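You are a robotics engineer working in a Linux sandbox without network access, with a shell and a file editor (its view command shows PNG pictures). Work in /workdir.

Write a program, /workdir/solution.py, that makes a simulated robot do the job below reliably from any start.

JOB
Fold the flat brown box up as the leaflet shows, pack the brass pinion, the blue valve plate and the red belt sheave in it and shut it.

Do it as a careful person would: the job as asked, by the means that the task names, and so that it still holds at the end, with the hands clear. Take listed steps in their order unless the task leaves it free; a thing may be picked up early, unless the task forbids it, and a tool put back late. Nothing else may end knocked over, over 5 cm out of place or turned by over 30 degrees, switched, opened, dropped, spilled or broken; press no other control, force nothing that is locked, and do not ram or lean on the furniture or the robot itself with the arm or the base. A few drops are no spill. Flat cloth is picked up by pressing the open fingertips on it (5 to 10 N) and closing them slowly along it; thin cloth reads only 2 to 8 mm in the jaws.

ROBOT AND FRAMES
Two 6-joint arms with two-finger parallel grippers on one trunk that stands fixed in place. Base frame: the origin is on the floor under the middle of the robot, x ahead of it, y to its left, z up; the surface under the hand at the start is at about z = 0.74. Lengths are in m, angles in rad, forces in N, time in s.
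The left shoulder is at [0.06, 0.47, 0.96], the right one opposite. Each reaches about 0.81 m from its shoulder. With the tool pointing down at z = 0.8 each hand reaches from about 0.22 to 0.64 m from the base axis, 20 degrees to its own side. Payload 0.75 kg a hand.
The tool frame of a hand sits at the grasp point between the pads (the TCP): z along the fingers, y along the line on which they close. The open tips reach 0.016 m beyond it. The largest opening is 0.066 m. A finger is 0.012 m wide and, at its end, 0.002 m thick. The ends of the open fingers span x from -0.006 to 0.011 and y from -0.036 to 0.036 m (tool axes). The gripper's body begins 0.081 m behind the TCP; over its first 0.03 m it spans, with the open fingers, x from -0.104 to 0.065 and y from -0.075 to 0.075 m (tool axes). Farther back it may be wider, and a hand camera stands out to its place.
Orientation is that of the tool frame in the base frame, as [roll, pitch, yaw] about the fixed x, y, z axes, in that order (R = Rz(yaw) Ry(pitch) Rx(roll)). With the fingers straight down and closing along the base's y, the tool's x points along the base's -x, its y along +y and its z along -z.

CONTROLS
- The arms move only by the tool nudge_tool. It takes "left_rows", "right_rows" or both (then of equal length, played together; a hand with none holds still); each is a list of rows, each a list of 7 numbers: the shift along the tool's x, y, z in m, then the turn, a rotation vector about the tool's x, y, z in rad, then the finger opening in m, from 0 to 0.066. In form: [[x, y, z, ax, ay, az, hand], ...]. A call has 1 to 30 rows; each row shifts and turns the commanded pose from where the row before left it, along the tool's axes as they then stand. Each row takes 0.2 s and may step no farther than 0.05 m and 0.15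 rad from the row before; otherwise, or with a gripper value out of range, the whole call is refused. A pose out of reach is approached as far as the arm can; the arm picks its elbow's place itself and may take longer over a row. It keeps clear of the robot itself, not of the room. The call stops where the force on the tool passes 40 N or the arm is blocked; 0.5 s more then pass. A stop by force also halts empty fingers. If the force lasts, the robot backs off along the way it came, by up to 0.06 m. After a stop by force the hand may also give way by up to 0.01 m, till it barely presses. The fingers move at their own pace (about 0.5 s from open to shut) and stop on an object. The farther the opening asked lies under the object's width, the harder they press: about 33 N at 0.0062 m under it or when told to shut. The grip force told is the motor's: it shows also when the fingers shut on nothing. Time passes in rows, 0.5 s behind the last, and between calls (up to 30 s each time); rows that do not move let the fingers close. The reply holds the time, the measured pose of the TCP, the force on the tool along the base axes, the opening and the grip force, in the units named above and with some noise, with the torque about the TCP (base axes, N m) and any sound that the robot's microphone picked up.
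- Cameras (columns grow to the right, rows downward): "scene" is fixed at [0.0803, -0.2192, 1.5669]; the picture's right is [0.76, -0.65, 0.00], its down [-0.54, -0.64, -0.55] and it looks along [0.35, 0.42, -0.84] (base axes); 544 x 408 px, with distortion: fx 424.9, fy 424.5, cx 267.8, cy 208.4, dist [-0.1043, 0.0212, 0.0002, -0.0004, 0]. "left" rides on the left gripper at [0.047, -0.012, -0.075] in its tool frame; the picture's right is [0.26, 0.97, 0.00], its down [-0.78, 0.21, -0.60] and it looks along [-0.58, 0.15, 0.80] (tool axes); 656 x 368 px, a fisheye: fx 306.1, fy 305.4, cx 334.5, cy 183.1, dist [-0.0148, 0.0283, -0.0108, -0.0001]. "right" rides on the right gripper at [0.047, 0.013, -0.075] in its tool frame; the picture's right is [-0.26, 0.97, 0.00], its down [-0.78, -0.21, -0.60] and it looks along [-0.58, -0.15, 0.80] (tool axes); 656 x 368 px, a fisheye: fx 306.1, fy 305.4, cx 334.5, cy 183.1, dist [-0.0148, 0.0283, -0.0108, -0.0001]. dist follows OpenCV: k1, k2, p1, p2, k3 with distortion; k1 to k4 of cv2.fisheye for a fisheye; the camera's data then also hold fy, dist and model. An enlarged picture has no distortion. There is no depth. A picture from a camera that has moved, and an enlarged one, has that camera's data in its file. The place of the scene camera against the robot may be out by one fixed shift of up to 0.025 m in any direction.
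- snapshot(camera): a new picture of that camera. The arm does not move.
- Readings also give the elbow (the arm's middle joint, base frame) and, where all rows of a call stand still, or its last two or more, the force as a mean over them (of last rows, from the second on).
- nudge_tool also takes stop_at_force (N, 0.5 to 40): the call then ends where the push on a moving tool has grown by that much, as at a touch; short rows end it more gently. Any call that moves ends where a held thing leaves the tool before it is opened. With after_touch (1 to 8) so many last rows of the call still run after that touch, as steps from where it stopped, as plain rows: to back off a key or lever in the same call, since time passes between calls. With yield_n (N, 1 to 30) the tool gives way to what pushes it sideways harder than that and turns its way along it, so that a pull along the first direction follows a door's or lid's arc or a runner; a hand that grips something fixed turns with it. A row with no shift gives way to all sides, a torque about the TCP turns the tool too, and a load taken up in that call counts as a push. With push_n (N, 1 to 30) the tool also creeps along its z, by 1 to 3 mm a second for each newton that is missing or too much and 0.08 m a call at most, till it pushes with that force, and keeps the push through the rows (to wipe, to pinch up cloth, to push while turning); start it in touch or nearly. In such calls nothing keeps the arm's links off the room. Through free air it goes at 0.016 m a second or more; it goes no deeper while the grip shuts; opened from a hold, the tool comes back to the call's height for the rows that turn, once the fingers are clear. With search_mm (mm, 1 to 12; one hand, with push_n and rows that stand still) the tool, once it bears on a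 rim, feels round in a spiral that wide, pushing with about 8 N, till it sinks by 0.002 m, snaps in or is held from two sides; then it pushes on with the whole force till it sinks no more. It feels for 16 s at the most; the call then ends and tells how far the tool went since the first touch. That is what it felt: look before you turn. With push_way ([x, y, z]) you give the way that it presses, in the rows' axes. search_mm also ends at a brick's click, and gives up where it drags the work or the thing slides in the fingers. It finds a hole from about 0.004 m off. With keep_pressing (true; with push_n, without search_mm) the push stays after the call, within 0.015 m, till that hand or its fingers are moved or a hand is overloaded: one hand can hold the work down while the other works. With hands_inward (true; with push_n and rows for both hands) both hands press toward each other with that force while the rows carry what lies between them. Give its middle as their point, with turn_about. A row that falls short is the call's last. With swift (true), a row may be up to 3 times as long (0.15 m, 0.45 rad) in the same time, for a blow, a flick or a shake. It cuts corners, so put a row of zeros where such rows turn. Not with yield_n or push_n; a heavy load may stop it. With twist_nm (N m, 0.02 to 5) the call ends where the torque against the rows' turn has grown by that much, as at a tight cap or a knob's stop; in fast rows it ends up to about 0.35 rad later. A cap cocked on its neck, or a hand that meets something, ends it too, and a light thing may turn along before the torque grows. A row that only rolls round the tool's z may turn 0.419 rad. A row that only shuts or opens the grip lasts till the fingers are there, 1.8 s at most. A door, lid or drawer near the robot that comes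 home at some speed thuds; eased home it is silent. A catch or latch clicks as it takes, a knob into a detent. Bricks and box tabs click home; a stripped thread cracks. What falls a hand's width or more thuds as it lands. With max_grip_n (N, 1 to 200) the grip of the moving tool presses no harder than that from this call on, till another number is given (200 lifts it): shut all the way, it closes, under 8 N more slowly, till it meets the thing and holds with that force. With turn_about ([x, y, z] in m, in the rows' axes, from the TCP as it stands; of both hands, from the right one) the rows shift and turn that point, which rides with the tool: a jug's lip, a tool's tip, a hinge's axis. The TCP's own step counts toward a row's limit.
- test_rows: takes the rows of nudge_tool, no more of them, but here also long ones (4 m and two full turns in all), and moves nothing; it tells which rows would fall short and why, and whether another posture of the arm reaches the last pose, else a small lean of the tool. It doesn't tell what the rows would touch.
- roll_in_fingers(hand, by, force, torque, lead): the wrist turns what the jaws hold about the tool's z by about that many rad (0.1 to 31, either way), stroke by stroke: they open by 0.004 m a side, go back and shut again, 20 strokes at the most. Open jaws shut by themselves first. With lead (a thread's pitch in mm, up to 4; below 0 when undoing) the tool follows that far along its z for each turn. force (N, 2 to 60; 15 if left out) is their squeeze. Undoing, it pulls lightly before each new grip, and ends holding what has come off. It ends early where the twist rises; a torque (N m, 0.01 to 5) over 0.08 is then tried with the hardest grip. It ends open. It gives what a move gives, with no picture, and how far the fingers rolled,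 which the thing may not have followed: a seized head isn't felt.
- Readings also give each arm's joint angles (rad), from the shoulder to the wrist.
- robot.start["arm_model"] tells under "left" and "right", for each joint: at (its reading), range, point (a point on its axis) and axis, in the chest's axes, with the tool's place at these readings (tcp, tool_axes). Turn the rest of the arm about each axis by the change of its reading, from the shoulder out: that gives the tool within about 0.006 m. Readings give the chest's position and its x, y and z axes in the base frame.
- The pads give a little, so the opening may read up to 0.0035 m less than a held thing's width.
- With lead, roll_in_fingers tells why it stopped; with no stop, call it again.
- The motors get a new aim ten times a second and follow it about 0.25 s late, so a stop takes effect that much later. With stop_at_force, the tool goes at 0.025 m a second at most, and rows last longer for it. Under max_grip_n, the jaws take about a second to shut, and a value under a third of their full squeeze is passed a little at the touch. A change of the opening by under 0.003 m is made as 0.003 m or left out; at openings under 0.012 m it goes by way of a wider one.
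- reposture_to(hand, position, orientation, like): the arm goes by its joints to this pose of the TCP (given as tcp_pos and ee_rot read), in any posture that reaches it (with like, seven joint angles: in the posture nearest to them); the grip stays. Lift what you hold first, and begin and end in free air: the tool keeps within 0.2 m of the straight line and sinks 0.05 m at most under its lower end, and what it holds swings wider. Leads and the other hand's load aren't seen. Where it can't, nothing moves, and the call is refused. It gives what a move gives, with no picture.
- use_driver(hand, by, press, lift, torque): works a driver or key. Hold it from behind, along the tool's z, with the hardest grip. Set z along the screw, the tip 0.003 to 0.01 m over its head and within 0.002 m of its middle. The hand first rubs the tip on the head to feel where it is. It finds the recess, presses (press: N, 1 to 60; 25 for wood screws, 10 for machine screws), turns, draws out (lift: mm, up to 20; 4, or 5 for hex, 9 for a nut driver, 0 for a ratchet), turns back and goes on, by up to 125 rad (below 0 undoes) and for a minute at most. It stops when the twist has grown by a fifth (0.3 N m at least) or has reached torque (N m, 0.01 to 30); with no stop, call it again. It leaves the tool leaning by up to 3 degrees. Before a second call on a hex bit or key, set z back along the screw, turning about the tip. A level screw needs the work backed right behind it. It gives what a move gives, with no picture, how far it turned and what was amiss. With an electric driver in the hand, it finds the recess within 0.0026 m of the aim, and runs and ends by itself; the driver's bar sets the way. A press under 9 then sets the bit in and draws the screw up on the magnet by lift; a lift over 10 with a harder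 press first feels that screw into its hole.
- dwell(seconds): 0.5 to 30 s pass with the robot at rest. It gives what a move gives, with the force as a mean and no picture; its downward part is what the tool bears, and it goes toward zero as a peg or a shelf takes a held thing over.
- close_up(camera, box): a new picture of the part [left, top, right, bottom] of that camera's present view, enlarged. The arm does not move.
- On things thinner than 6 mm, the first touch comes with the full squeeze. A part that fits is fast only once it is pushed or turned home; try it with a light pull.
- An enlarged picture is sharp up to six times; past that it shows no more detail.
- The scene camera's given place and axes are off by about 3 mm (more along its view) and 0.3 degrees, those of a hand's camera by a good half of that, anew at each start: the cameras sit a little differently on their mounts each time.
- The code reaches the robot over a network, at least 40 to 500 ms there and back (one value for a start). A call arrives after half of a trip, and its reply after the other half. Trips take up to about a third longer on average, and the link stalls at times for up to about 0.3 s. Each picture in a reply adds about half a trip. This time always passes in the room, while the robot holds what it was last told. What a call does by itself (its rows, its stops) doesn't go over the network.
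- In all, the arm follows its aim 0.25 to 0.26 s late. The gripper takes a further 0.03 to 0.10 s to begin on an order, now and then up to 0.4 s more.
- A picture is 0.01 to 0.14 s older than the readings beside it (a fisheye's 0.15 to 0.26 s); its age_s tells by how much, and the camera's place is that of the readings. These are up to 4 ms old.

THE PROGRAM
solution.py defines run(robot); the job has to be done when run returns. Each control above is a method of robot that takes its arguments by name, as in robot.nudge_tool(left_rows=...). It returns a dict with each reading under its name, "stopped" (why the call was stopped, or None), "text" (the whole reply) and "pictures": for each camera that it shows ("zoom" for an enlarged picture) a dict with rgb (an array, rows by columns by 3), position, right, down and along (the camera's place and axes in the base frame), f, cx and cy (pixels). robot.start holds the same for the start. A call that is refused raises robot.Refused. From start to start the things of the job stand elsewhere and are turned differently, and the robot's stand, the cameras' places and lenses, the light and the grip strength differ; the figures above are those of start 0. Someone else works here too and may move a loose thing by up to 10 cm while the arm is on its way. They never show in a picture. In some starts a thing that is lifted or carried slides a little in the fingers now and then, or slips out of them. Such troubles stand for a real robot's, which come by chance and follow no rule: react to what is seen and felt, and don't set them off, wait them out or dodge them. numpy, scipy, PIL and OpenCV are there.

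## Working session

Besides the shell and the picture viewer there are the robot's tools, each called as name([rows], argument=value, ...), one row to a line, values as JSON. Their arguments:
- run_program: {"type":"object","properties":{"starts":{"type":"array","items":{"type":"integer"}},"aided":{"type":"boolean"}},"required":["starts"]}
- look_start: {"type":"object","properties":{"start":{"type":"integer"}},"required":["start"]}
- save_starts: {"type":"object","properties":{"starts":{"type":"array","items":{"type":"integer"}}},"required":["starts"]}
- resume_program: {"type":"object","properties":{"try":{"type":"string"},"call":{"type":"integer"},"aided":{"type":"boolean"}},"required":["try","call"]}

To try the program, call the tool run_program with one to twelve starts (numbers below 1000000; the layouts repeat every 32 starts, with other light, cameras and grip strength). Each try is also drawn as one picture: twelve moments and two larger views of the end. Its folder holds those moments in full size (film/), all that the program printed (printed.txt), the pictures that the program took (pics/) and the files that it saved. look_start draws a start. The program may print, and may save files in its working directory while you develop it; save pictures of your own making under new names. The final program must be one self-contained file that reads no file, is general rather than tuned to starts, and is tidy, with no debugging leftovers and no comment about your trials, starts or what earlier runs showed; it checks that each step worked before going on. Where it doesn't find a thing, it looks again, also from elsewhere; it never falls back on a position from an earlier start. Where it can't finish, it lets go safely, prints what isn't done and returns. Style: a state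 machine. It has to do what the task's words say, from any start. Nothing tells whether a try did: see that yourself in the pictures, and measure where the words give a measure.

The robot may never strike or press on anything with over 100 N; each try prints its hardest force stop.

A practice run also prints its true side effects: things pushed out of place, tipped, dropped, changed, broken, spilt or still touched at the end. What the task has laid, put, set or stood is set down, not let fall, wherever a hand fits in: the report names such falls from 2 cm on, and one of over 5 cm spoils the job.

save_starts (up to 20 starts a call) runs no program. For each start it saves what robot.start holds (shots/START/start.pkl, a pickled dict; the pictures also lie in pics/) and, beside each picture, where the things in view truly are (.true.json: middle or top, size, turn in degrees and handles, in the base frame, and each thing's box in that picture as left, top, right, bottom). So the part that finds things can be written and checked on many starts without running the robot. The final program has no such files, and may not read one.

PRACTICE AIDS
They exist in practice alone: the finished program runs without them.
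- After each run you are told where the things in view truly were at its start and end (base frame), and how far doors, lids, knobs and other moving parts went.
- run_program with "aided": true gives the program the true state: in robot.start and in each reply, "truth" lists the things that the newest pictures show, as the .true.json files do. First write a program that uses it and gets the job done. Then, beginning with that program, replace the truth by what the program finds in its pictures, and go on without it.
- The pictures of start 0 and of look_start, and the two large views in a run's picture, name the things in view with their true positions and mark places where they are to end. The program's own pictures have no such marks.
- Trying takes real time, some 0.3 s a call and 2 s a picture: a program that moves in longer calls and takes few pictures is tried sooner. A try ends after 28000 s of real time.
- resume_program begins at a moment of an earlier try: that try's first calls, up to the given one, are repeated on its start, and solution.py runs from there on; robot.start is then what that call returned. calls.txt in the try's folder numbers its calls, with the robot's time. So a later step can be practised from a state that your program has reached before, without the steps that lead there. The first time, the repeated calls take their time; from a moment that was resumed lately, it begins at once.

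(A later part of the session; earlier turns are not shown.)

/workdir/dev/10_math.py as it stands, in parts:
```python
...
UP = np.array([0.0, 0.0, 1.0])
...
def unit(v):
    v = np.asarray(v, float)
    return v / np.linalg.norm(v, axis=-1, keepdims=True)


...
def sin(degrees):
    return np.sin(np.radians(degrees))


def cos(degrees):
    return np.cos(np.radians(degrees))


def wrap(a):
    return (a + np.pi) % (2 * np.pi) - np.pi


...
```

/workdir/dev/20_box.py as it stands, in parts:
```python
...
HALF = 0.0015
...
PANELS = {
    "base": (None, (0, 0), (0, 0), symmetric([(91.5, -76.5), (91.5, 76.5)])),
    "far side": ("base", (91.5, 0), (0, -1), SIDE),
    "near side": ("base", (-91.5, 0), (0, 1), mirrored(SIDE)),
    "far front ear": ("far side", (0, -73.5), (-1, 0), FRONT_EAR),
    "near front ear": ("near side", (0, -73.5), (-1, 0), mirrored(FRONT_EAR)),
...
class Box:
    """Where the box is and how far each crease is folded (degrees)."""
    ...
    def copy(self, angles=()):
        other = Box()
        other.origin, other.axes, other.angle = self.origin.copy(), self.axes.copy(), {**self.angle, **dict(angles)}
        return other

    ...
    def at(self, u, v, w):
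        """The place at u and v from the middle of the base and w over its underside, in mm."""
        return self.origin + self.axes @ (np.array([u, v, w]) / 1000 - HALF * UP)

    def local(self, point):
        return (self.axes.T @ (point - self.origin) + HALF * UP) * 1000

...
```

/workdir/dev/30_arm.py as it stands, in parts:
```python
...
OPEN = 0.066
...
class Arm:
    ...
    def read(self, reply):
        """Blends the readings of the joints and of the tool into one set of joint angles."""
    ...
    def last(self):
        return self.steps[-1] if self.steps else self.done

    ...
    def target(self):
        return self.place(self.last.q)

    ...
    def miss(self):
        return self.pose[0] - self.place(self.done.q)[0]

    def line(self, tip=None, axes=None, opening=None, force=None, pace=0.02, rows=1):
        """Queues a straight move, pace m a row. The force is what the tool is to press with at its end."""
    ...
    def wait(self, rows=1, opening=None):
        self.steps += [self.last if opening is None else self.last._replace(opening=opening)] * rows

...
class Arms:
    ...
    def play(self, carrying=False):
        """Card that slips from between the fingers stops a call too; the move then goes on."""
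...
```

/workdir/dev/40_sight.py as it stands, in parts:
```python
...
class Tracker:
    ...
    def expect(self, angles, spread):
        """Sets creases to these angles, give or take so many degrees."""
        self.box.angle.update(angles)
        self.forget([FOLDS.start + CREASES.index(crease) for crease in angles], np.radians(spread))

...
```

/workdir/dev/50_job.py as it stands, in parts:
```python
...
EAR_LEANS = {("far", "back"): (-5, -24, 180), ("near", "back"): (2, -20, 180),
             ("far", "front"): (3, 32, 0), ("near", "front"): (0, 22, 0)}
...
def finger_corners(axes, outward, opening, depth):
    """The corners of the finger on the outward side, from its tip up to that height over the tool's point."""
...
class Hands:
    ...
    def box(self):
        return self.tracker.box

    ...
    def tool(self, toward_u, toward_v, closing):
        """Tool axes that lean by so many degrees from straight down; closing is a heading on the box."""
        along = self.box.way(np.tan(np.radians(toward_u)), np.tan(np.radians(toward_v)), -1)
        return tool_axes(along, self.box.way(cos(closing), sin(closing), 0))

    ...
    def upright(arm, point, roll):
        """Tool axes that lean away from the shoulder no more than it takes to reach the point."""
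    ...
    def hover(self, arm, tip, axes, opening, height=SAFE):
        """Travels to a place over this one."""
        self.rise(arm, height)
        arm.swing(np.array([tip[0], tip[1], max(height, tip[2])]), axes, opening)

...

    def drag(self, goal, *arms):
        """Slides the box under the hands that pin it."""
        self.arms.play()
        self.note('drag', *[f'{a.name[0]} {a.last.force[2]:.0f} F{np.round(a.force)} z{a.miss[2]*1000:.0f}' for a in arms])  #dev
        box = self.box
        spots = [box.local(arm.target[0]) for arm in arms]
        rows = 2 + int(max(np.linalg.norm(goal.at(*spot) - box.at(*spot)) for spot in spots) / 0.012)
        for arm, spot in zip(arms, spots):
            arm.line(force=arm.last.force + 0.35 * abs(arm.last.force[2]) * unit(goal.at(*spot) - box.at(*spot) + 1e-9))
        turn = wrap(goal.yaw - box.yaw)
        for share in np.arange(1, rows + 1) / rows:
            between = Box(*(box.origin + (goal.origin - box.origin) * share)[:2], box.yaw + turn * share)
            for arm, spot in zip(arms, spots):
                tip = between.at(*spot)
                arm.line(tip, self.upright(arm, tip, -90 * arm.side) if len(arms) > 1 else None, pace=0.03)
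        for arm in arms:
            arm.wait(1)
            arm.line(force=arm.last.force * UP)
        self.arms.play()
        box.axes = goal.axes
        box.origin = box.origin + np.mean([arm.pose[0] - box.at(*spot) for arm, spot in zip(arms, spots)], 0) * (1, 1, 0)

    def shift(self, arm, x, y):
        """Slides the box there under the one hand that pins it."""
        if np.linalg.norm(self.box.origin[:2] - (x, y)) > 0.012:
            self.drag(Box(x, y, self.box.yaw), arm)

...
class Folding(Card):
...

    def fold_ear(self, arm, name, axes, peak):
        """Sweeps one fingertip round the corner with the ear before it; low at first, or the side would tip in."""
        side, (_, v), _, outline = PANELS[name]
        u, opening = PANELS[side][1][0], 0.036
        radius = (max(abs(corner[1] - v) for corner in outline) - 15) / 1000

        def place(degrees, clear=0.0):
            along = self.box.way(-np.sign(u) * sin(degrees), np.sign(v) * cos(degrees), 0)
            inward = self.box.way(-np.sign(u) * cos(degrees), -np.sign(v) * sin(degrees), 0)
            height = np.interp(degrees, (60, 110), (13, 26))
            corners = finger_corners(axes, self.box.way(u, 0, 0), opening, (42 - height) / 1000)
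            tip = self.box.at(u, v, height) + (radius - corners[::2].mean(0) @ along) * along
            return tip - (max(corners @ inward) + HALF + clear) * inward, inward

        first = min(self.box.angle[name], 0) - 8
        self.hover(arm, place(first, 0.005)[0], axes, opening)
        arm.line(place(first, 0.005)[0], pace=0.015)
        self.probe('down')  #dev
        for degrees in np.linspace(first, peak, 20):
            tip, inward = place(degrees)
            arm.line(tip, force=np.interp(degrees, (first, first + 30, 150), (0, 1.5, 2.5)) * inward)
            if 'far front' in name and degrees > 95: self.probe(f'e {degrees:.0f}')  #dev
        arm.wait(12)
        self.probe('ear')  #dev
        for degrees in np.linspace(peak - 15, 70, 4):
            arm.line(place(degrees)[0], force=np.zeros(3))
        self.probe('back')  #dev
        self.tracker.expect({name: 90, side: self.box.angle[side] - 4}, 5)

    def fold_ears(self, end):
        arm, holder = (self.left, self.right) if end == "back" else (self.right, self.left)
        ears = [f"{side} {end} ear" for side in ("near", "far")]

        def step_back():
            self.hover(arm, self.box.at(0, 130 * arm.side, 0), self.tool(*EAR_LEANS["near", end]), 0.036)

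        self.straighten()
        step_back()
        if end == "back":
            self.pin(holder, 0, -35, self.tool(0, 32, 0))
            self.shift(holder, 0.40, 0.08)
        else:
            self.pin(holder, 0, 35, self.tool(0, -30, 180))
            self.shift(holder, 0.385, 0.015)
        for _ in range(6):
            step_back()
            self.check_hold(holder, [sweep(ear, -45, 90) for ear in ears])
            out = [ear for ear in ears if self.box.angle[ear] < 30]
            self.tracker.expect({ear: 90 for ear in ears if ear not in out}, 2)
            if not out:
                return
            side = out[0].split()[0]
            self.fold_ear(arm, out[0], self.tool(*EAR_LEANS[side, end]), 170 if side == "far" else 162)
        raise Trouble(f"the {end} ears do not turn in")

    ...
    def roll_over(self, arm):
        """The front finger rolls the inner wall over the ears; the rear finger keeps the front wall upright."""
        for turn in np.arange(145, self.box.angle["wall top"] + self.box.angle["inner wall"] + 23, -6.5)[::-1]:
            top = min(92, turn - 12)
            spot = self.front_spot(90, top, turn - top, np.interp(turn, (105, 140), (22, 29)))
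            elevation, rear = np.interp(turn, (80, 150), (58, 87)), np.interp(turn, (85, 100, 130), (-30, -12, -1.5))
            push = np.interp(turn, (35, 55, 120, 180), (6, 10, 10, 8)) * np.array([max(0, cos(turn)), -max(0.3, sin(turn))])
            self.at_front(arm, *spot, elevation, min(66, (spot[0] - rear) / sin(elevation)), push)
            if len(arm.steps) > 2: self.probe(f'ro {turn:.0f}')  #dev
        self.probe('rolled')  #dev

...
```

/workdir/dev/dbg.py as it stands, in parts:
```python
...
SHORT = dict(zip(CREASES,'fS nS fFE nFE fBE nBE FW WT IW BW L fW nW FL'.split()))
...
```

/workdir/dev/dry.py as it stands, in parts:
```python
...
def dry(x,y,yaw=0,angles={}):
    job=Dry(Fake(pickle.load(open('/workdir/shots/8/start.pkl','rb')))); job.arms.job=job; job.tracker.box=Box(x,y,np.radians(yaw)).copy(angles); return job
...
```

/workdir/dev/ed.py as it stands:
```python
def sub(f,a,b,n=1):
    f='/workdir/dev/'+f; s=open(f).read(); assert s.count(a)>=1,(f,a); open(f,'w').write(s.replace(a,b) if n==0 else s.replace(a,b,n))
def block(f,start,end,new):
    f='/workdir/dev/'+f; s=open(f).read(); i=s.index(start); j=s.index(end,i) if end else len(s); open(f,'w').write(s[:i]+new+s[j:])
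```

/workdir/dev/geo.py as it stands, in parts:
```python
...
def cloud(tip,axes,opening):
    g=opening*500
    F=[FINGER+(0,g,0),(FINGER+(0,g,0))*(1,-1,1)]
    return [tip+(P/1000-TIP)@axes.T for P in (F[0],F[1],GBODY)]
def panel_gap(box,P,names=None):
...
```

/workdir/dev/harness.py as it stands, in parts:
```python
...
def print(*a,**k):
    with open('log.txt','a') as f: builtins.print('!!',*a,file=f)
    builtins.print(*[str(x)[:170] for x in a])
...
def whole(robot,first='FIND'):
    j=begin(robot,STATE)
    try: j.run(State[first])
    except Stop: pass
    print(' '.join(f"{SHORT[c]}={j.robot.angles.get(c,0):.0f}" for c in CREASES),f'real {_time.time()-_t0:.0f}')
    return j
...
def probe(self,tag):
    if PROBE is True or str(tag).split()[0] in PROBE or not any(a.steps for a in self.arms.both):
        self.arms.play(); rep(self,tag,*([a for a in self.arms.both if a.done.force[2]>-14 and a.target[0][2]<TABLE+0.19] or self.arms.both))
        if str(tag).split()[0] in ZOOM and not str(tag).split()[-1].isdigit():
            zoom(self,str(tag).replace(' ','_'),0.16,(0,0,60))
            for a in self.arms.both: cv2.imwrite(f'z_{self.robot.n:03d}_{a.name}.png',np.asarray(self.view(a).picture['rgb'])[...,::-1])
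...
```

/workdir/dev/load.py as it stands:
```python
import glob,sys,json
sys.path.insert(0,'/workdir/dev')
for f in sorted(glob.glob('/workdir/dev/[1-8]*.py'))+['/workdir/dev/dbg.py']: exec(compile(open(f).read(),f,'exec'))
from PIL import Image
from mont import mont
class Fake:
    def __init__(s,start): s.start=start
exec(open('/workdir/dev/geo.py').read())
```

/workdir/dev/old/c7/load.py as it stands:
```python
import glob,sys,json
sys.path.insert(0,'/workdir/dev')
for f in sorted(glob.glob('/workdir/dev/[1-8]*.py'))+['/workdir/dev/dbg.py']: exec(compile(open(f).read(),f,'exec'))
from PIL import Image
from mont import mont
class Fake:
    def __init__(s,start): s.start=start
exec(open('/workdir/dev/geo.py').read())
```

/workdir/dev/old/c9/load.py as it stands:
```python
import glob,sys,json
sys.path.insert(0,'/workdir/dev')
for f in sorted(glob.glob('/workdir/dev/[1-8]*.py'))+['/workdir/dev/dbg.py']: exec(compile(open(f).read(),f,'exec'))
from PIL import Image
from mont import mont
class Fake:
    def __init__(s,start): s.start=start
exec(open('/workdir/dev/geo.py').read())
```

```bash
cd /workdir; python3 - <<'E'
exec(open('dev/ed.py').read())
block('50_job.py',"    def fold_ear(self","    def fold_ears(self",'''    def fold_ear(self, arm, name, axes, peak):
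        """Comes down astride the ear and sweeps it round the corner; low at first, or the side would tip in."""
        side, (_, v), _, outline = PANELS[name]
        u = PANELS[side][1][0]
        radius = (max(abs(corner[1] - v) for corner in outline) - 15) / 1000

        def way(degrees):
            return self.box.way(-np.sign(u) * sin(degrees), np.sign(v) * cos(degrees), 0)

        def pose(degrees, clear=0.0):
            along, inward = way(degrees), way(degrees + 90)
            height, opening = np.interp(degrees, (60, 110), (13, 26)), np.interp(degrees, (-30, 20), (OPEN, 0.036))
            corners = finger_corners(axes, self.box.way(u, 0, 0), opening, (42 - height) / 1000)
            tip = self.box.at(u, v, height) + (radius - corners[::2].mean(0) @ along) * along
            return tip - (max(corners @ inward) + HALF + clear) * inward, axes, opening

        first = min(self.box.angle[name], 0) - 8
        self.hover(arm, *pose(first, 0.005))
        arm.line(*pose(first, 0.005), pace=0.015)
        self.probe('down')  #dev
        for degrees in np.linspace(first, peak, 24):
            push = np.interp(degrees, (first, first + 30, 150), (0, 1.5, 2.5))
            arm.line(*pose(degrees), force=push * way(degrees + 90))
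        arm.wait(12)
        self.probe('ear')  #dev
        for degrees in np.linspace(peak - 15, 70, 4):
            arm.line(*pose(degrees), force=np.zeros(3))
        self.tracker.expect({name: 90, side: self.box.angle[side] - 4}, 5)

''')
sub('50_job.py',"""            if len(arm.steps) > 2: self.probe(f'ro {turn:.0f}')  #dev
""","")
E
cat dev/dry.py | head -60; grep -h -o "[fn][FB]E=-[0-9]*/-*[0-9]*" runs/09[36]_*/log.txt runs/101_*/log.txt | awk -F'[=/]' '{n[$1]++; if(!($1 in lo)||$2<lo[$1])lo[$1]=$2; if(!($1 in hi)||$2>hi[$1])hi[$1]=$2; d=$3-$2; if(d>m[$1])m[$1]=d; if(d<k[$1])k[$1]=d} END{for(e in n)print e,n[e],lo[e],hi[e],"est-true",k[e],m[e]}'
```

```text
# offline walk-through with clearance figures
exec(open('/workdir/dev/load.py').read())
import pickle
class Dry(Job):
    verbose=True
    def look(self,*a,**k): self.arms.play(); return [99]*3
def _play(self,**o):
    import inspect
    who=[f.function for f in inspect.stack()[1:4] if f.function not in ('look','<module>')]
    if not any(a.steps for a in self.both): return
    n=max(len(a.steps) for a in self.both); self.level(); box=self.job.box
    gap=(1e9,0); body={a.name:(1e9,'') for a in self.both}; q3={a.name:9 for a in self.both}; q5=dict(q3); dq=dict.fromkeys(q3,0); xm=dict(q3); xx=dict.fromkeys(q3,0); last=None
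    for i,st in enumerate(zip(*[a.steps for a in self.both])):
        if last is not None and all(np.allclose(s.q,l.q) for s,l in zip(st,last)): continue
        C=[]
        for k,(a,s) in enumerate(zip(self.both,st)):
            c=cloud(*a.place(s.q),s.opening); C.append(np.vstack(c)[::3]); P=c[2][::2]
            g={SHORT.get(k,k):v for k,v in panel_gap(box,P[P[:,2]<TABLE+0.26]).items()} if (P[:,2]<TABLE+0.26).any() else {}; g['table']=(P[:,2].min()-TABLE)*1000
            m=min(g,key=g.get); body[a.name]=min(body[a.name],(g[m],f'{m}@{i}'))
            q3[a.name]=min(q3[a.name],s.q[2]); q5[a.name]=min(q5[a.name],abs(s.q[4])); low=C[-1][C[-1][:,2]<0.875]
            if len(low): xm[a.name]=min(xm[a.name],low[:,0].min()); xx[a.name]=max(xx[a.name],low[:,0].max())
            if last is not None: dq[a.name]=max(dq[a.name],np.abs(s.q-last[k].q).max())
        gap=min(gap,(cKDTree(C[0]).query(C[1])[0].min()*1000,i)); last=st
    print(f"{'/'.join(who[:2]):28s} n={n:3d} gap={gap[0]:.0f}@{gap[1]} "+' | '.join(f"{a.name[0]}: body {body[a.name][0]:.0f} {body[a.name][1]} q3 {q3[a.name]:.2f} q5 {q5[a.name]:.2f} dq {dq[a.name]:.2f} x {xm[a.name]:.2f}..{xx[a.name]:.2f} q456 {np.round(a.steps[-1].q[3:],1)}" for a in self.both))
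    for a in self.both: a.done=a.steps[-1]; a.q=a.done.q.copy(); a.opening=a.done.opening; a.steps=[]

Arms.play=_play
def dry(x,y,yaw=0,angles={}):
    job=Dry(Fake(pickle.load(open('/workdir/shots/8/start.pkl','rb')))); job.arms.job=job; job.tracker.box=Box(x,y,np.radians(yaw)).copy(angles); return job
Dry.probe=lambda s,t:None
Dry.note=Dry.found=lambda s,*a:None
nFE 28 -27 -13 est-true -8 24
fBE 25 -34 -17 est-true -1 4
nBE 24 -27 -13 est-true -4 1
fFE 23 -35 -17 est-true -2 1
```

```bash
cd /workdir; grep -n "def cloud" -A16 dev/*.py | head -30; grep -n "def panel_gap" -A10 dev/*.py | head -14; cat > /tmp/e.py <<'E'
exec(open('/workdir/dev/dry.py').read())
for side in ('far','near'):
  for end in ('back','front'):
    for ang in (-38,-25,-13):
        name=f'{side} {end} ear'; A={'far side':83,'near side':83,name:ang}
        if side=='far': A[f'near {end} ear']=92
        j=dry(*((0.40,0.08) if end=='back' else (0.387,0.02)),0,A); arm=j.left if end=='back' else j.right
        j.fold_ear(arm,name,j.tool(*EAR_LEANS[side,end]),170 if side=='far' else 162)
        S=arm.steps; n=len(S)-16-24; out=[]
        for i,deg in [(n-1,ang)]+[(n+k,max(ang,d)) for k,d in enumerate(np.linspace(ang-8,166,24)) if k in (1,3,5,7,9)]:
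            s=S[i]; b=j.box.copy({**A,name:deg}); c=cloud(*arm.place(s.q),s.opening)
            inner,outer=sorted(c[:2],key=lambda P:abs(np.mean([b.local(p)[0] for p in P])))
            g=panel_gap(b,inner); m=min((k for k in g if 'ear' in k or 'side' in k),key=g.get)
            out.append(f"{deg:.0f}: in {g[m]:.0f}{'' if m==name else SHORT[m]} out {panel_gap(b,outer)[name]:.0f}")
        print(name,' | '.join(out))
E
python3 /tmp/e.py
```

```text
dev/geo.py:18:def cloud(tip,axes,opening):
dev/geo.py-19-    g=opening*500
dev/geo.py-20-    F=[FINGER+(0,g,0),(FINGER+(0,g,0))*(1,-1,1)]
dev/geo.py-21-    return [tip+(P/1000-TIP)@axes.T for P in (F[0],F[1],GBODY)]
dev/geo.py-22-def panel_gap(box,P,names=None):
dev/geo.py-23-    out={}
dev/geo.py-24-    for name in names or NAMES:
dev/geo.py-25-        axes,shift=box.frame(name); q=(P-shift)@axes*1000
dev/geo.py-26-        poly=np.array(PANELS[name][3],float); a=poly; b=np.roll(poly,-1,0); e=b-a
dev/geo.py-27-        t=np.clip(((q[:,None,:2]-a)*e).sum(2)/(e*e).sum(1),0,1); d=np.linalg.norm(q[:,None,:2]-a-t[...,None]*e,axis=2).min(1)
dev/geo.py-28-        c=((a[:,1]>q[:,1:2])!=(b[:,1]>q[:,1:2]))&(q[:,0:1]<e[:,0]*(q[:,1:2]-a[:,1])/(e[:,1]+1e-12)+a[:,0]); d[c.sum(1)%2==1]=0
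dev/geo.py-29-        out[name]=np.where(d>0,np.hypot(d,np.maximum(abs(q[:,2])-1.5,0)),abs(q[:,2])-1.5).min()
dev/geo.py-30-    return out
dev/geo.py-31-def clear(box,tip,axes,opening,lim=12):
dev/geo.py-32-    s=[]
dev/geo.py-33-    for tag,P in zip(('f+','f-','body'),cloud(tip,axes,opening)):
dev/geo.py-34-        g={SHORT.get(k,k):v for k,v in panel_gap(box,P).items()}; g['table']=(P[:,2].min()-TABLE)*1000
dev/geo.py:22:def panel_gap(box,P,names=None):
dev/geo.py-23-    out={}
dev/geo.py-24-    for name in names or NAMES:
dev/geo.py-25-        axes,shift=box.frame(name); q=(P-shift)@axes*1000
dev/geo.py-26-        poly=np.array(PANELS[name][3],float); a=poly; b=np.roll(poly,-1,0); e=b-a
dev/geo.py-27-        t=np.clip(((q[:,None,:2]-a)*e).sum(2)/(e*e).sum(1),0,1); d=np.linalg.norm(q[:,None,:2]-a-t[...,None]*e,axis=2).min(1)
dev/geo.py-28-        c=((a[:,1]>q[:,1:2])!=(b[:,1]>q[:,1:2]))&(q[:,0:1]<e[:,0]*(q[:,1:2]-a[:,1])/(e[:,1]+1e-12)+a[:,0]); d[c.sum(1)%2==1]=0
dev/geo.py-29-        out[name]=np.where(d>0,np.hypot(d,np.maximum(abs(q[:,2])-1.5,0)),abs(q[:,2])-1.5).min()
dev/geo.py-30-    return out
dev/geo.py-31-def clear(box,tip,axes,opening,lim=12):
dev/geo.py-32-    s=[]
far back ear -38: in 20fS out 16 | -37: in 33fS out 4 | -18: in 49 out -1 | 0: in 46 out -1 | 19: in 29 out -1 | 37: in 24 out -1
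far back ear -25: in 32fS out 15 | -24: in 46 out 2 | -7: in 49 out -1 | 10: in 37 out -1 | 28: in 26 out -1 | 45: in 23 out -1
far back ear -13: in 40 out 13 | -13: in 51 out -1 | 3: in 43 out -1 | 20: in 29 out -1 | 36: in 24 out -1 | 52: in 22 out -1
far front ear -38: in 35fS out -1 | -37: in 54fS out 11 | -18: in 57 out 13 | 0: in 54 out 9 | 19: in 49 out 1 | 37: in 42 out -1
far front ear -25: in 45 out -1 | -24: in 58 out 12 | -7: in 52 out 10 | 10: in 51 out 3 | 28: in 45 out -1 | 45: in 39 out -1
far front ear -13: in 52 out -1 | -13: in 55 out 10 | 3: in 51 out 5 | 20: in 46 out -1 | 36: in 41 out -1 | 52: in 35 out -1
near back ear -38: in 22nS out 14 | -37: in 33nS out 2 | -18: in 39nW out 0 | 0: in 43nW out -1 | 19: in 30 out -1 | 37: in 22 out -0
near back ear -25: in 33nS out 13 | -24: in 39nW out 1 | -7: in 43nW out -1 | 10: in 37 out -1 | 28: in 25 out -1 | 45: in 21 out -0
near back ear -13: in 36nW out 12 | -13: in 41nW out -1 | 3: in 43 out -1 | 20: in 28 out -1 | 36: in 23 out -1 | 52: in 20 out -0
near front ear -38: in 20nS out 11 | -37: in 41nS out -1 | -18: in 52 out -1 | 0: in 46 out -1 | 19: in 34 out -1 | 37: in 28 out -1
near front ear -25: in 35 out 10 | -24: in 49 out -1 | -7: in 51 out -1 | 10: in 38 out -1 | 28: in 31 out -1 | 45: in 26 out -1
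near front ear -13: in 42 out 9 | -13: in 52 out -1 | 3: in 44 out -1 | 20: in 33 out -1 | 36: in 28 out -1 | 52: in 24 out -1
```

```bash
cd /workdir; python3 - <<'E'
exec(open('dev/ed.py').read())
block('50_job.py',"    def drag(self","    def shift(self",'''    def drag(self, goal, *arms):
        """Slides the box under the hands that pin it. A hand that reads a high force eases off for the way."""
        self.arms.play()
        self.note('drag', *[f'{a.name[0]} {a.last.force[2]:.0f} F{np.round(a.force)} z{a.miss[2]*1000:.0f}' for a in arms])  #dev
        box, forces = self.box, [arm.last.force * UP for arm in arms]
        spots = [box.local(arm.target[0]) for arm in arms]
        rows = 2 + int(max(np.linalg.norm(goal.at(*spot) - box.at(*spot)) for spot in spots) / 0.012)
        for arm, spot in zip(arms, spots):
            press = abs(arm.last.force[2]) - np.clip(arm.force[2] - 25, 0, 7)
            arm.line(force=press * (0.35 * unit(goal.at(*spot) - box.at(*spot) + 1e-9) - UP))
        turn = wrap(goal.yaw - box.yaw)
        for share in np.arange(1, rows + 1) / rows:
            between = Box(*(box.origin + (goal.origin - box.origin) * share)[:2], box.yaw + turn * share)
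            for arm, spot in zip(arms, spots):
                tip = between.at(*spot)
                arm.line(tip, self.upright(arm, tip, -90 * arm.side) if len(arms) > 1 else None, pace=0.03)
        for arm, force in zip(arms, forces):
            arm.wait(1)
            arm.line(force=force)
        self.arms.play()
        box.axes = goal.axes
        box.origin = box.origin + np.mean([arm.pose[0] - box.at(*spot) for arm, spot in zip(arms, spots)], 0) * (1, 1, 0)

''')
sub('50_job.py',"if self.box.angle[ear] < 30]","if self.box.angle[ear] < 45]")
E
grep -n "drag(\|\.shift(" dev/[1-8]*.py; cat dev/60_pack.py
```

```text
dev/50_job.py:129:    def drag(self, goal, *arms):
dev/50_job.py:155:            self.drag(Box(x, y, self.box.yaw), arm)
dev/50_job.py:186:                self.drag(goal if len(arms) > 1 else Box(x, y, self.box.yaw), *arms)
dev/50_job.py:320:        self.shift(self.right, 0.385 if sign > 0 else 0.425, 0.085)
dev/50_job.py:365:            self.shift(holder, 0.40, 0.08)
dev/50_job.py:368:            self.shift(holder, 0.385, 0.015)
dev/50_job.py:505:        self.shift(holder, 0.385, 0.055)


LEAN = 15
BODY = np.array([(x, y, -0.094) for x in (-0.034, 0.03) for y in (-0.075, 0.075)]
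                + [(0.064, y, -0.084) for y in (-0.028, 0.028)] + [(-0.118, y, -0.096) for y in (-0.022, 0.022)])
LOOKOUTS = [(0.27, -0.32), (0.28, -0.12), (0.42, -0.34), (0.36, 0.0),
            (0.34, -0.24), (0.44, -0.16), (0.32, -0.4), (0.25, -0.22)]
PARKING = [np.array([x, y, TABLE + THICK]) for x in np.arange(0.32, 0.57, 0.02) for y in (-0.23, -0.27, -0.31)]


def leaning(heading):
    """Tool axes that lean toward a heading and close across it."""
    return rz(heading) @ ry(-np.radians(LEAN)) @ DOWN


class Packing(Hands):
    """Finding, taking and placing the parts, with the right hand."""

    def survey(self, *needed):
        """Finds the parts; for those needed it looks again from elsewhere."""
        missing = set(needed)
        for lookout in [None] + LOOKOUTS:
            if lookout:
                point = np.array([*lookout, TABLE + 0.2])
                self.hover(self.right, point, self.upright(self.right, point, 0), OPEN, point[2])
            self.arms.play()
            views = self.view(self.right), self.view()
            for part in self.parts:
                near, far = (part.find(view, self.box) for view in views)
                share, place, yaw = near if near[0] > min(0.7, far[0]) else far
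                self.found(part, near, far)  #dev
                if share > 0.55:
                    part.place, part.yaw = place, yaw
                    missing.discard(part)
            if not missing:
                return
        raise Trouble(f"the {missing.pop().name} is not to be seen")

    def room(self, part, points, box=True):
        """How far these points keep from the other parts and from the box."""
        outlines = [other.footprint for other in self.parts if other is not part] + ([self.box.footprint] if box else [])
        return min(-cv2.pointPolygonTest(np.float32(outline), (point[0], point[1]), True)
                   for outline in outlines for point in points)

    def grip(self, part, place):
        """The room that the handiest grip on the part would have there, and the tool's axes for it."""
        shoulder, grips = self.right.shoulder, []
        outward = np.arctan2(*(place - shoulder)[1::-1])
        for turn in np.radians(np.arange(-90, 91, 15)) if part.round else [wrap(2 * (part.yaw - outward)) / 2]:
            axes = leaning(outward + turn)
            tip = place - 0.013 * UP
            fingers = [tip + side * 0.036 * axes[:, 1] for side in (-1, 1)]
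            room = min(0.572 - np.linalg.norm(tip - (HAND + TIP[2]) * axes[:, 2] - shoulder),
                       (tip + BODY @ axes.T)[:, 0].min() - 0.19,
                       self.room(part, fingers, self.box.angle["far side"] > 45) - 0.012, 0.02)
            grips.append((room - 0.002 * abs(turn), axes))
        return max(grips, key=lambda grip: grip[0])

    def approach(self, part, axes, opening):
        """Goes over a part and tells whether it still lies there."""
        expected = part.place
        self.hover(self.right, expected - 0.075 * axes[:, 2] + 0.012 * axes[:, 0], axes, opening)
        self.survey(part)
        return np.linalg.norm(part.place - expected) < 0.015

    def back_off(self, part):
        """Rises from a part and looks where it lies now."""
        arm = self.right
        self.rise(arm)
        tip, axes = arm.target
        arm.line(tip + 0.04 * axes[:, 0] + 0.02 * UP, opening=OPEN)
        self.survey(part)

    def slide(self, part, goal):
        """Draws a part over its support with the fingertips on its top."""
        arm = self.right
        axes = self.upright(arm, part.place, 0) if part.place[0] > 0.3 else self.tool(-20, 0, 90)
        if self.approach(part, axes, 0.022):
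            arm.line(part.place + 0.025 * UP)
            self.land(arm, part.place - 0.001 * UP, 8)
            self.probe('on')  #dev
            way = (goal - part.place) * (1, 1, 0)
            arm.line(force=arm.last.force + 3 * unit(way))
            arm.line(arm.target[0] + way, pace=0.012)
            arm.wait(1)
            self.probe('slid')  #dev
            self.back_off(part)

    def handier(self, part):
        """A place near the part, with a free way to it, where it is easier to take."""
        def worth(goal):
            clear = self.room(part, np.linspace(part.place, goal, 5)[1:]) - part.radius
            return min(self.grip(part, goal)[0], 0.01) + min(clear, 0.005) - 0.05 * np.linalg.norm(goal - part.place)

        return max((part.place + far * np.array([*way, 0]) for far in (0.03, 0.06, 0.09) for way in CIRCLE), key=worth)

    def pick(self, part):
        """Tries to take a part and tells whether the fingers hold it."""
        arm = self.right
        room, axes = self.grip(part, part.place)
        if room < 0:
            self.slide(part, self.handier(part))
            return False
        if not self.approach(part, axes, OPEN):
            return False
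        axes = axes if part.round else self.grip(part, part.place)[1]
        tip = part.place - 0.012 * UP + 0.002 * np.cross(axes[:, 1], UP)
        arm.line(tip + 0.025 * UP, axes, pace=0.02)
        arm.line(tip, pace=0.008)
        arm.wait(1)
        self.probe('down')  #dev
        arm.wait(5, 0.0)
        self.arms.play()
        self.probe('shut')  #dev
        if abs(arm.opening - part.width) < 0.006:
            return True
        arm.wait(3, OPEN)
        self.back_off(part)
        return False

    def set_down(self, tip, axes):
        """Takes the held part there: low over the table, and higher only at the tray's walls."""
        arm = self.right
        start, was = arm.target
        over_box = 0.07 if self.box.angle["far side"] > 45 else 0.04
        for share in np.linspace(0, 1, 2 + int(np.linalg.norm(tip - start) / 0.028)):
            point = start + share * (tip - start)
            apart = max(np.abs(self.box.local(point)[:2]) - (92, 77))
            point[2] = TABLE + np.interp(apart, (65, 95), (over_box, 0.04))
            arm.line(point, was @ rotation(share * rotvec(was.T @ axes)), pace=0.03)
        arm.line(tip + 0.015 * UP, pace=0.015)
        arm.line(tip, pace=0.005)
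        arm.line(force=-3 * UP, rows=2)
        self.arms.play(carrying=True)
        self.probe('set')  #dev

    def carry(self, part, goal, heading):
        """Takes the part in the fingers to a place of its top's middle, or back if the way is barred."""
        arm = self.right
        tip, axes = arm.target
        try:
            self.set_down(goal + (tip[2] - part.place[2]) * UP, leaning(heading))
        except Trouble as trouble:
            print(f"Carrying the {part.name}: {trouble}")
            if arm.opening > part.width - 0.008:
                self.set_down(tip, axes)
        arm.line(opening=part.width + 0.012, force=np.zeros(3), rows=4)
        self.back_off(part)

    def park(self, part):
        """Puts a part aside, clear of the ground that the folding takes."""
        def worth(goal):
            return min(self.room(part, [goal]), 0.07) - 0.03 * np.linalg.norm(goal - part.place)

        for _ in range(8):
            if part.footprint[:, 1].max() < -0.185 and self.grip(part, part.place)[0] > 0:
                return
            if self.pick(part):
                goal = max(PARKING, key=worth)
                self.carry(part, goal, np.arctan2(*(goal - self.right.shoulder)[1::-1]))
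        raise Trouble(f"the {part.name} could not be put aside")

    def pack(self, part):
        for _ in range(8):
            u, v, _ = self.box.local(part.place)
            if np.hypot(u - part.spot[0], v - part.spot[1]) < 12:
                return
            if abs(u) < 88 and abs(v) < 72:
                self.slide(part, self.box.at(*part.spot, 21))
            elif self.pick(part):
                self.carry(part, self.box.at(*part.spot, 21), self.box.yaw + np.pi / 2)
        raise Trouble(f"the {part.name} could not be packed")

    def clear_ground(self):
        self.stand_by(self.left)
        self.survey(*self.parts)
        for part in sorted(self.parts, key=lambda part: part.place[1]) + self.parts:
            self.park(part)

    def pack_all(self):
        self.stand_by(self.right)
        self.look()
        self.survey(*self.parts)
        for part in self.parts * 2:
            self.pack(part)
```

```bash
cd /workdir; grep -H -B2 -A2 "Carrying" runs/*/log.txt | sed 's/runs\///; s/\/log.txt//' | cut -c1-200 | tail -36
```

```text
084_start3-  seen 36 brass [0.322, -0.23] 0.41 0.77[-3 -7] | blue [0.344, -0.115] 0.00 0.77[-4 -3]1 | red [0.568, -0.132] 0.89[-5  2] 0.00
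084_start3-   shut  | r [45 -304  1] e[-2 1 -5] F[3 1 3] g49.3
084_start3:!! Carrying the red belt sheave: a move was cut short: stopped in row 6 (right hand): the held thing left the tool; the commanded pose is now the measured one
084_start3-  seen 41 brass [0.322, -0.23] 0.00 0.77[-3 -6] | blue [0.344, -0.115] 0.00 0.76[-4 -3]1 | red [0.566, -0.149] 0.58[-7  1] 0.00
084_start3-  seen 44 brass [0.322, -0.23] 0.39 0.76[-3 -6] | blue [0.344, -0.115] 0.00 0.76[-4 -3]1 | red [0.566, -0.149] 0.89[-4  2] 0.00
--
093_start1-  seen 42 brass [0.319, -0.123] 0.91[ 1 -8] 0.43 | blue [0.556, -0.228] 0.46 0.81[ 2 -9]-4 | red [0.48, -0.099] 0.78[ 1 -8] 0.45
093_start1-   shut  | r [-162 -167  6] e[-2 -1 0] F[-3 -2 2] g45.7
093_start1:!! Carrying the brass pinion: a move was cut short: stopped in row 5 (right hand): the held thing left the tool; the commanded pose is now the measured one
093_start1-  seen 47 brass [0.316, -0.122] 0.85[ -1 -10] 0.45 | blue [0.556, -0.228] 0.26 0.80[  2 -10]-4 | red [0.48, -0.099] 0.88[-1 -9] 0.45
093_start1-  seen 50 brass [0.316, -0.122] 0.90[ 1 -8] 0.44 | blue [0.556, -0.228] 0.30 0.80[ 2 -9]-4 | red [0.48, -0.099] 0.78[-1 -8] 0.46
--
096_start43-  seen 22 brass [0.511, -0.174] 0.91[-2 -1] 0.89[-2  0] | blue [0.48, -0.252] 0.51[-2 -1]-1 0.86[-2  0]2 | red [0.47, -0.067] 0.62[-4 -1] 0.00
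096_start43-   shut @=[0.371, 0.237]-39 | r [371 -233  7] e[1 -3 1] F[-2 -4 2] g46.1
096_start43:!! Carrying the brass pinion: a move was cut short: stopped in row 5 (right hand): the held thing left the tool; the commanded pose is now the measured one
096_start43-  seen 27 brass [0.509, -0.178] 0.92[-3 -2] 0.38 | blue [0.48, -0.252] 0.89[-3 -2]2 0.85[-3 -1]2 | red [0.47, -0.067] 0.11 0.00
096_start43-  seen 30 brass [0.509, -0.178] 0.90[-2 -1] 0.88[-2  1] | blue [0.48, -0.252] 0.21 0.87[-2  0]2 | red [0.47, -0.067] 0.30 0.00
--
101_start32-   down  | r [-162 -177  2] e[-4 -2 -4] F[-3 -3 2] g65.5
101_start32-   shut  | r [-162 -177  2] e[-3 -2 -4] F[-4 -3 2] g46.0
101_start32:!! Carrying the brass pinion: a move was cut short: stopped in row 7 (right hand): the held thing left the tool; the commanded pose is now the measured one
101_start32-  seen 60 brass [0.373, -0.083] 0.43 0.33 | blue [0.334, -0.231] 0.40 0.23 | red [0.457, -0.23] 0.49 0.91[3 0]
101_start32-  seen 63 brass [0.373, -0.083] 0.26 0.89[5 2] | blue [0.334, -0.231] 0.87[3 0]1 0.22 | red [0.457, -0.23] 0.88[2 0] 0.86[5 0]
--
101_start9-   down @=[0.439, 0.175]-11 | r [60 -314  6] e[-1 0 1] F[-1 0 2] g66.0
101_start9-   shut  | r [61 -315  6] e[-1 0 0] F[-3 -2 6] g45.8
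101_start9:!! Carrying the brass pinion: a move was cut short: stopped in row 5 (right hand): the held thing left the tool; the commanded pose is now the measured one
101_start9-  seen 34 brass [0.437, -0.147] 0.89[-1  0] 0.46 | blue [0.35, -0.117] 0.84[-1 -1]3 0.29 | red [0.468, -0.302] 0.87[0 2] 0.60[2 1]
101_start9-  seen 37 brass [0.437, -0.147] 0.88[-1  1] 0.45 | blue [0.35, -0.117] 0.17 0.28 | red [0.468, -0.302] 0.86[0 2] 0.60[1 1]
```

```bash
cd /workdir; dev/mk <<'E'
PROBE=['in']
def run(robot): whole(robot)
E
```

```text
(no output)
```

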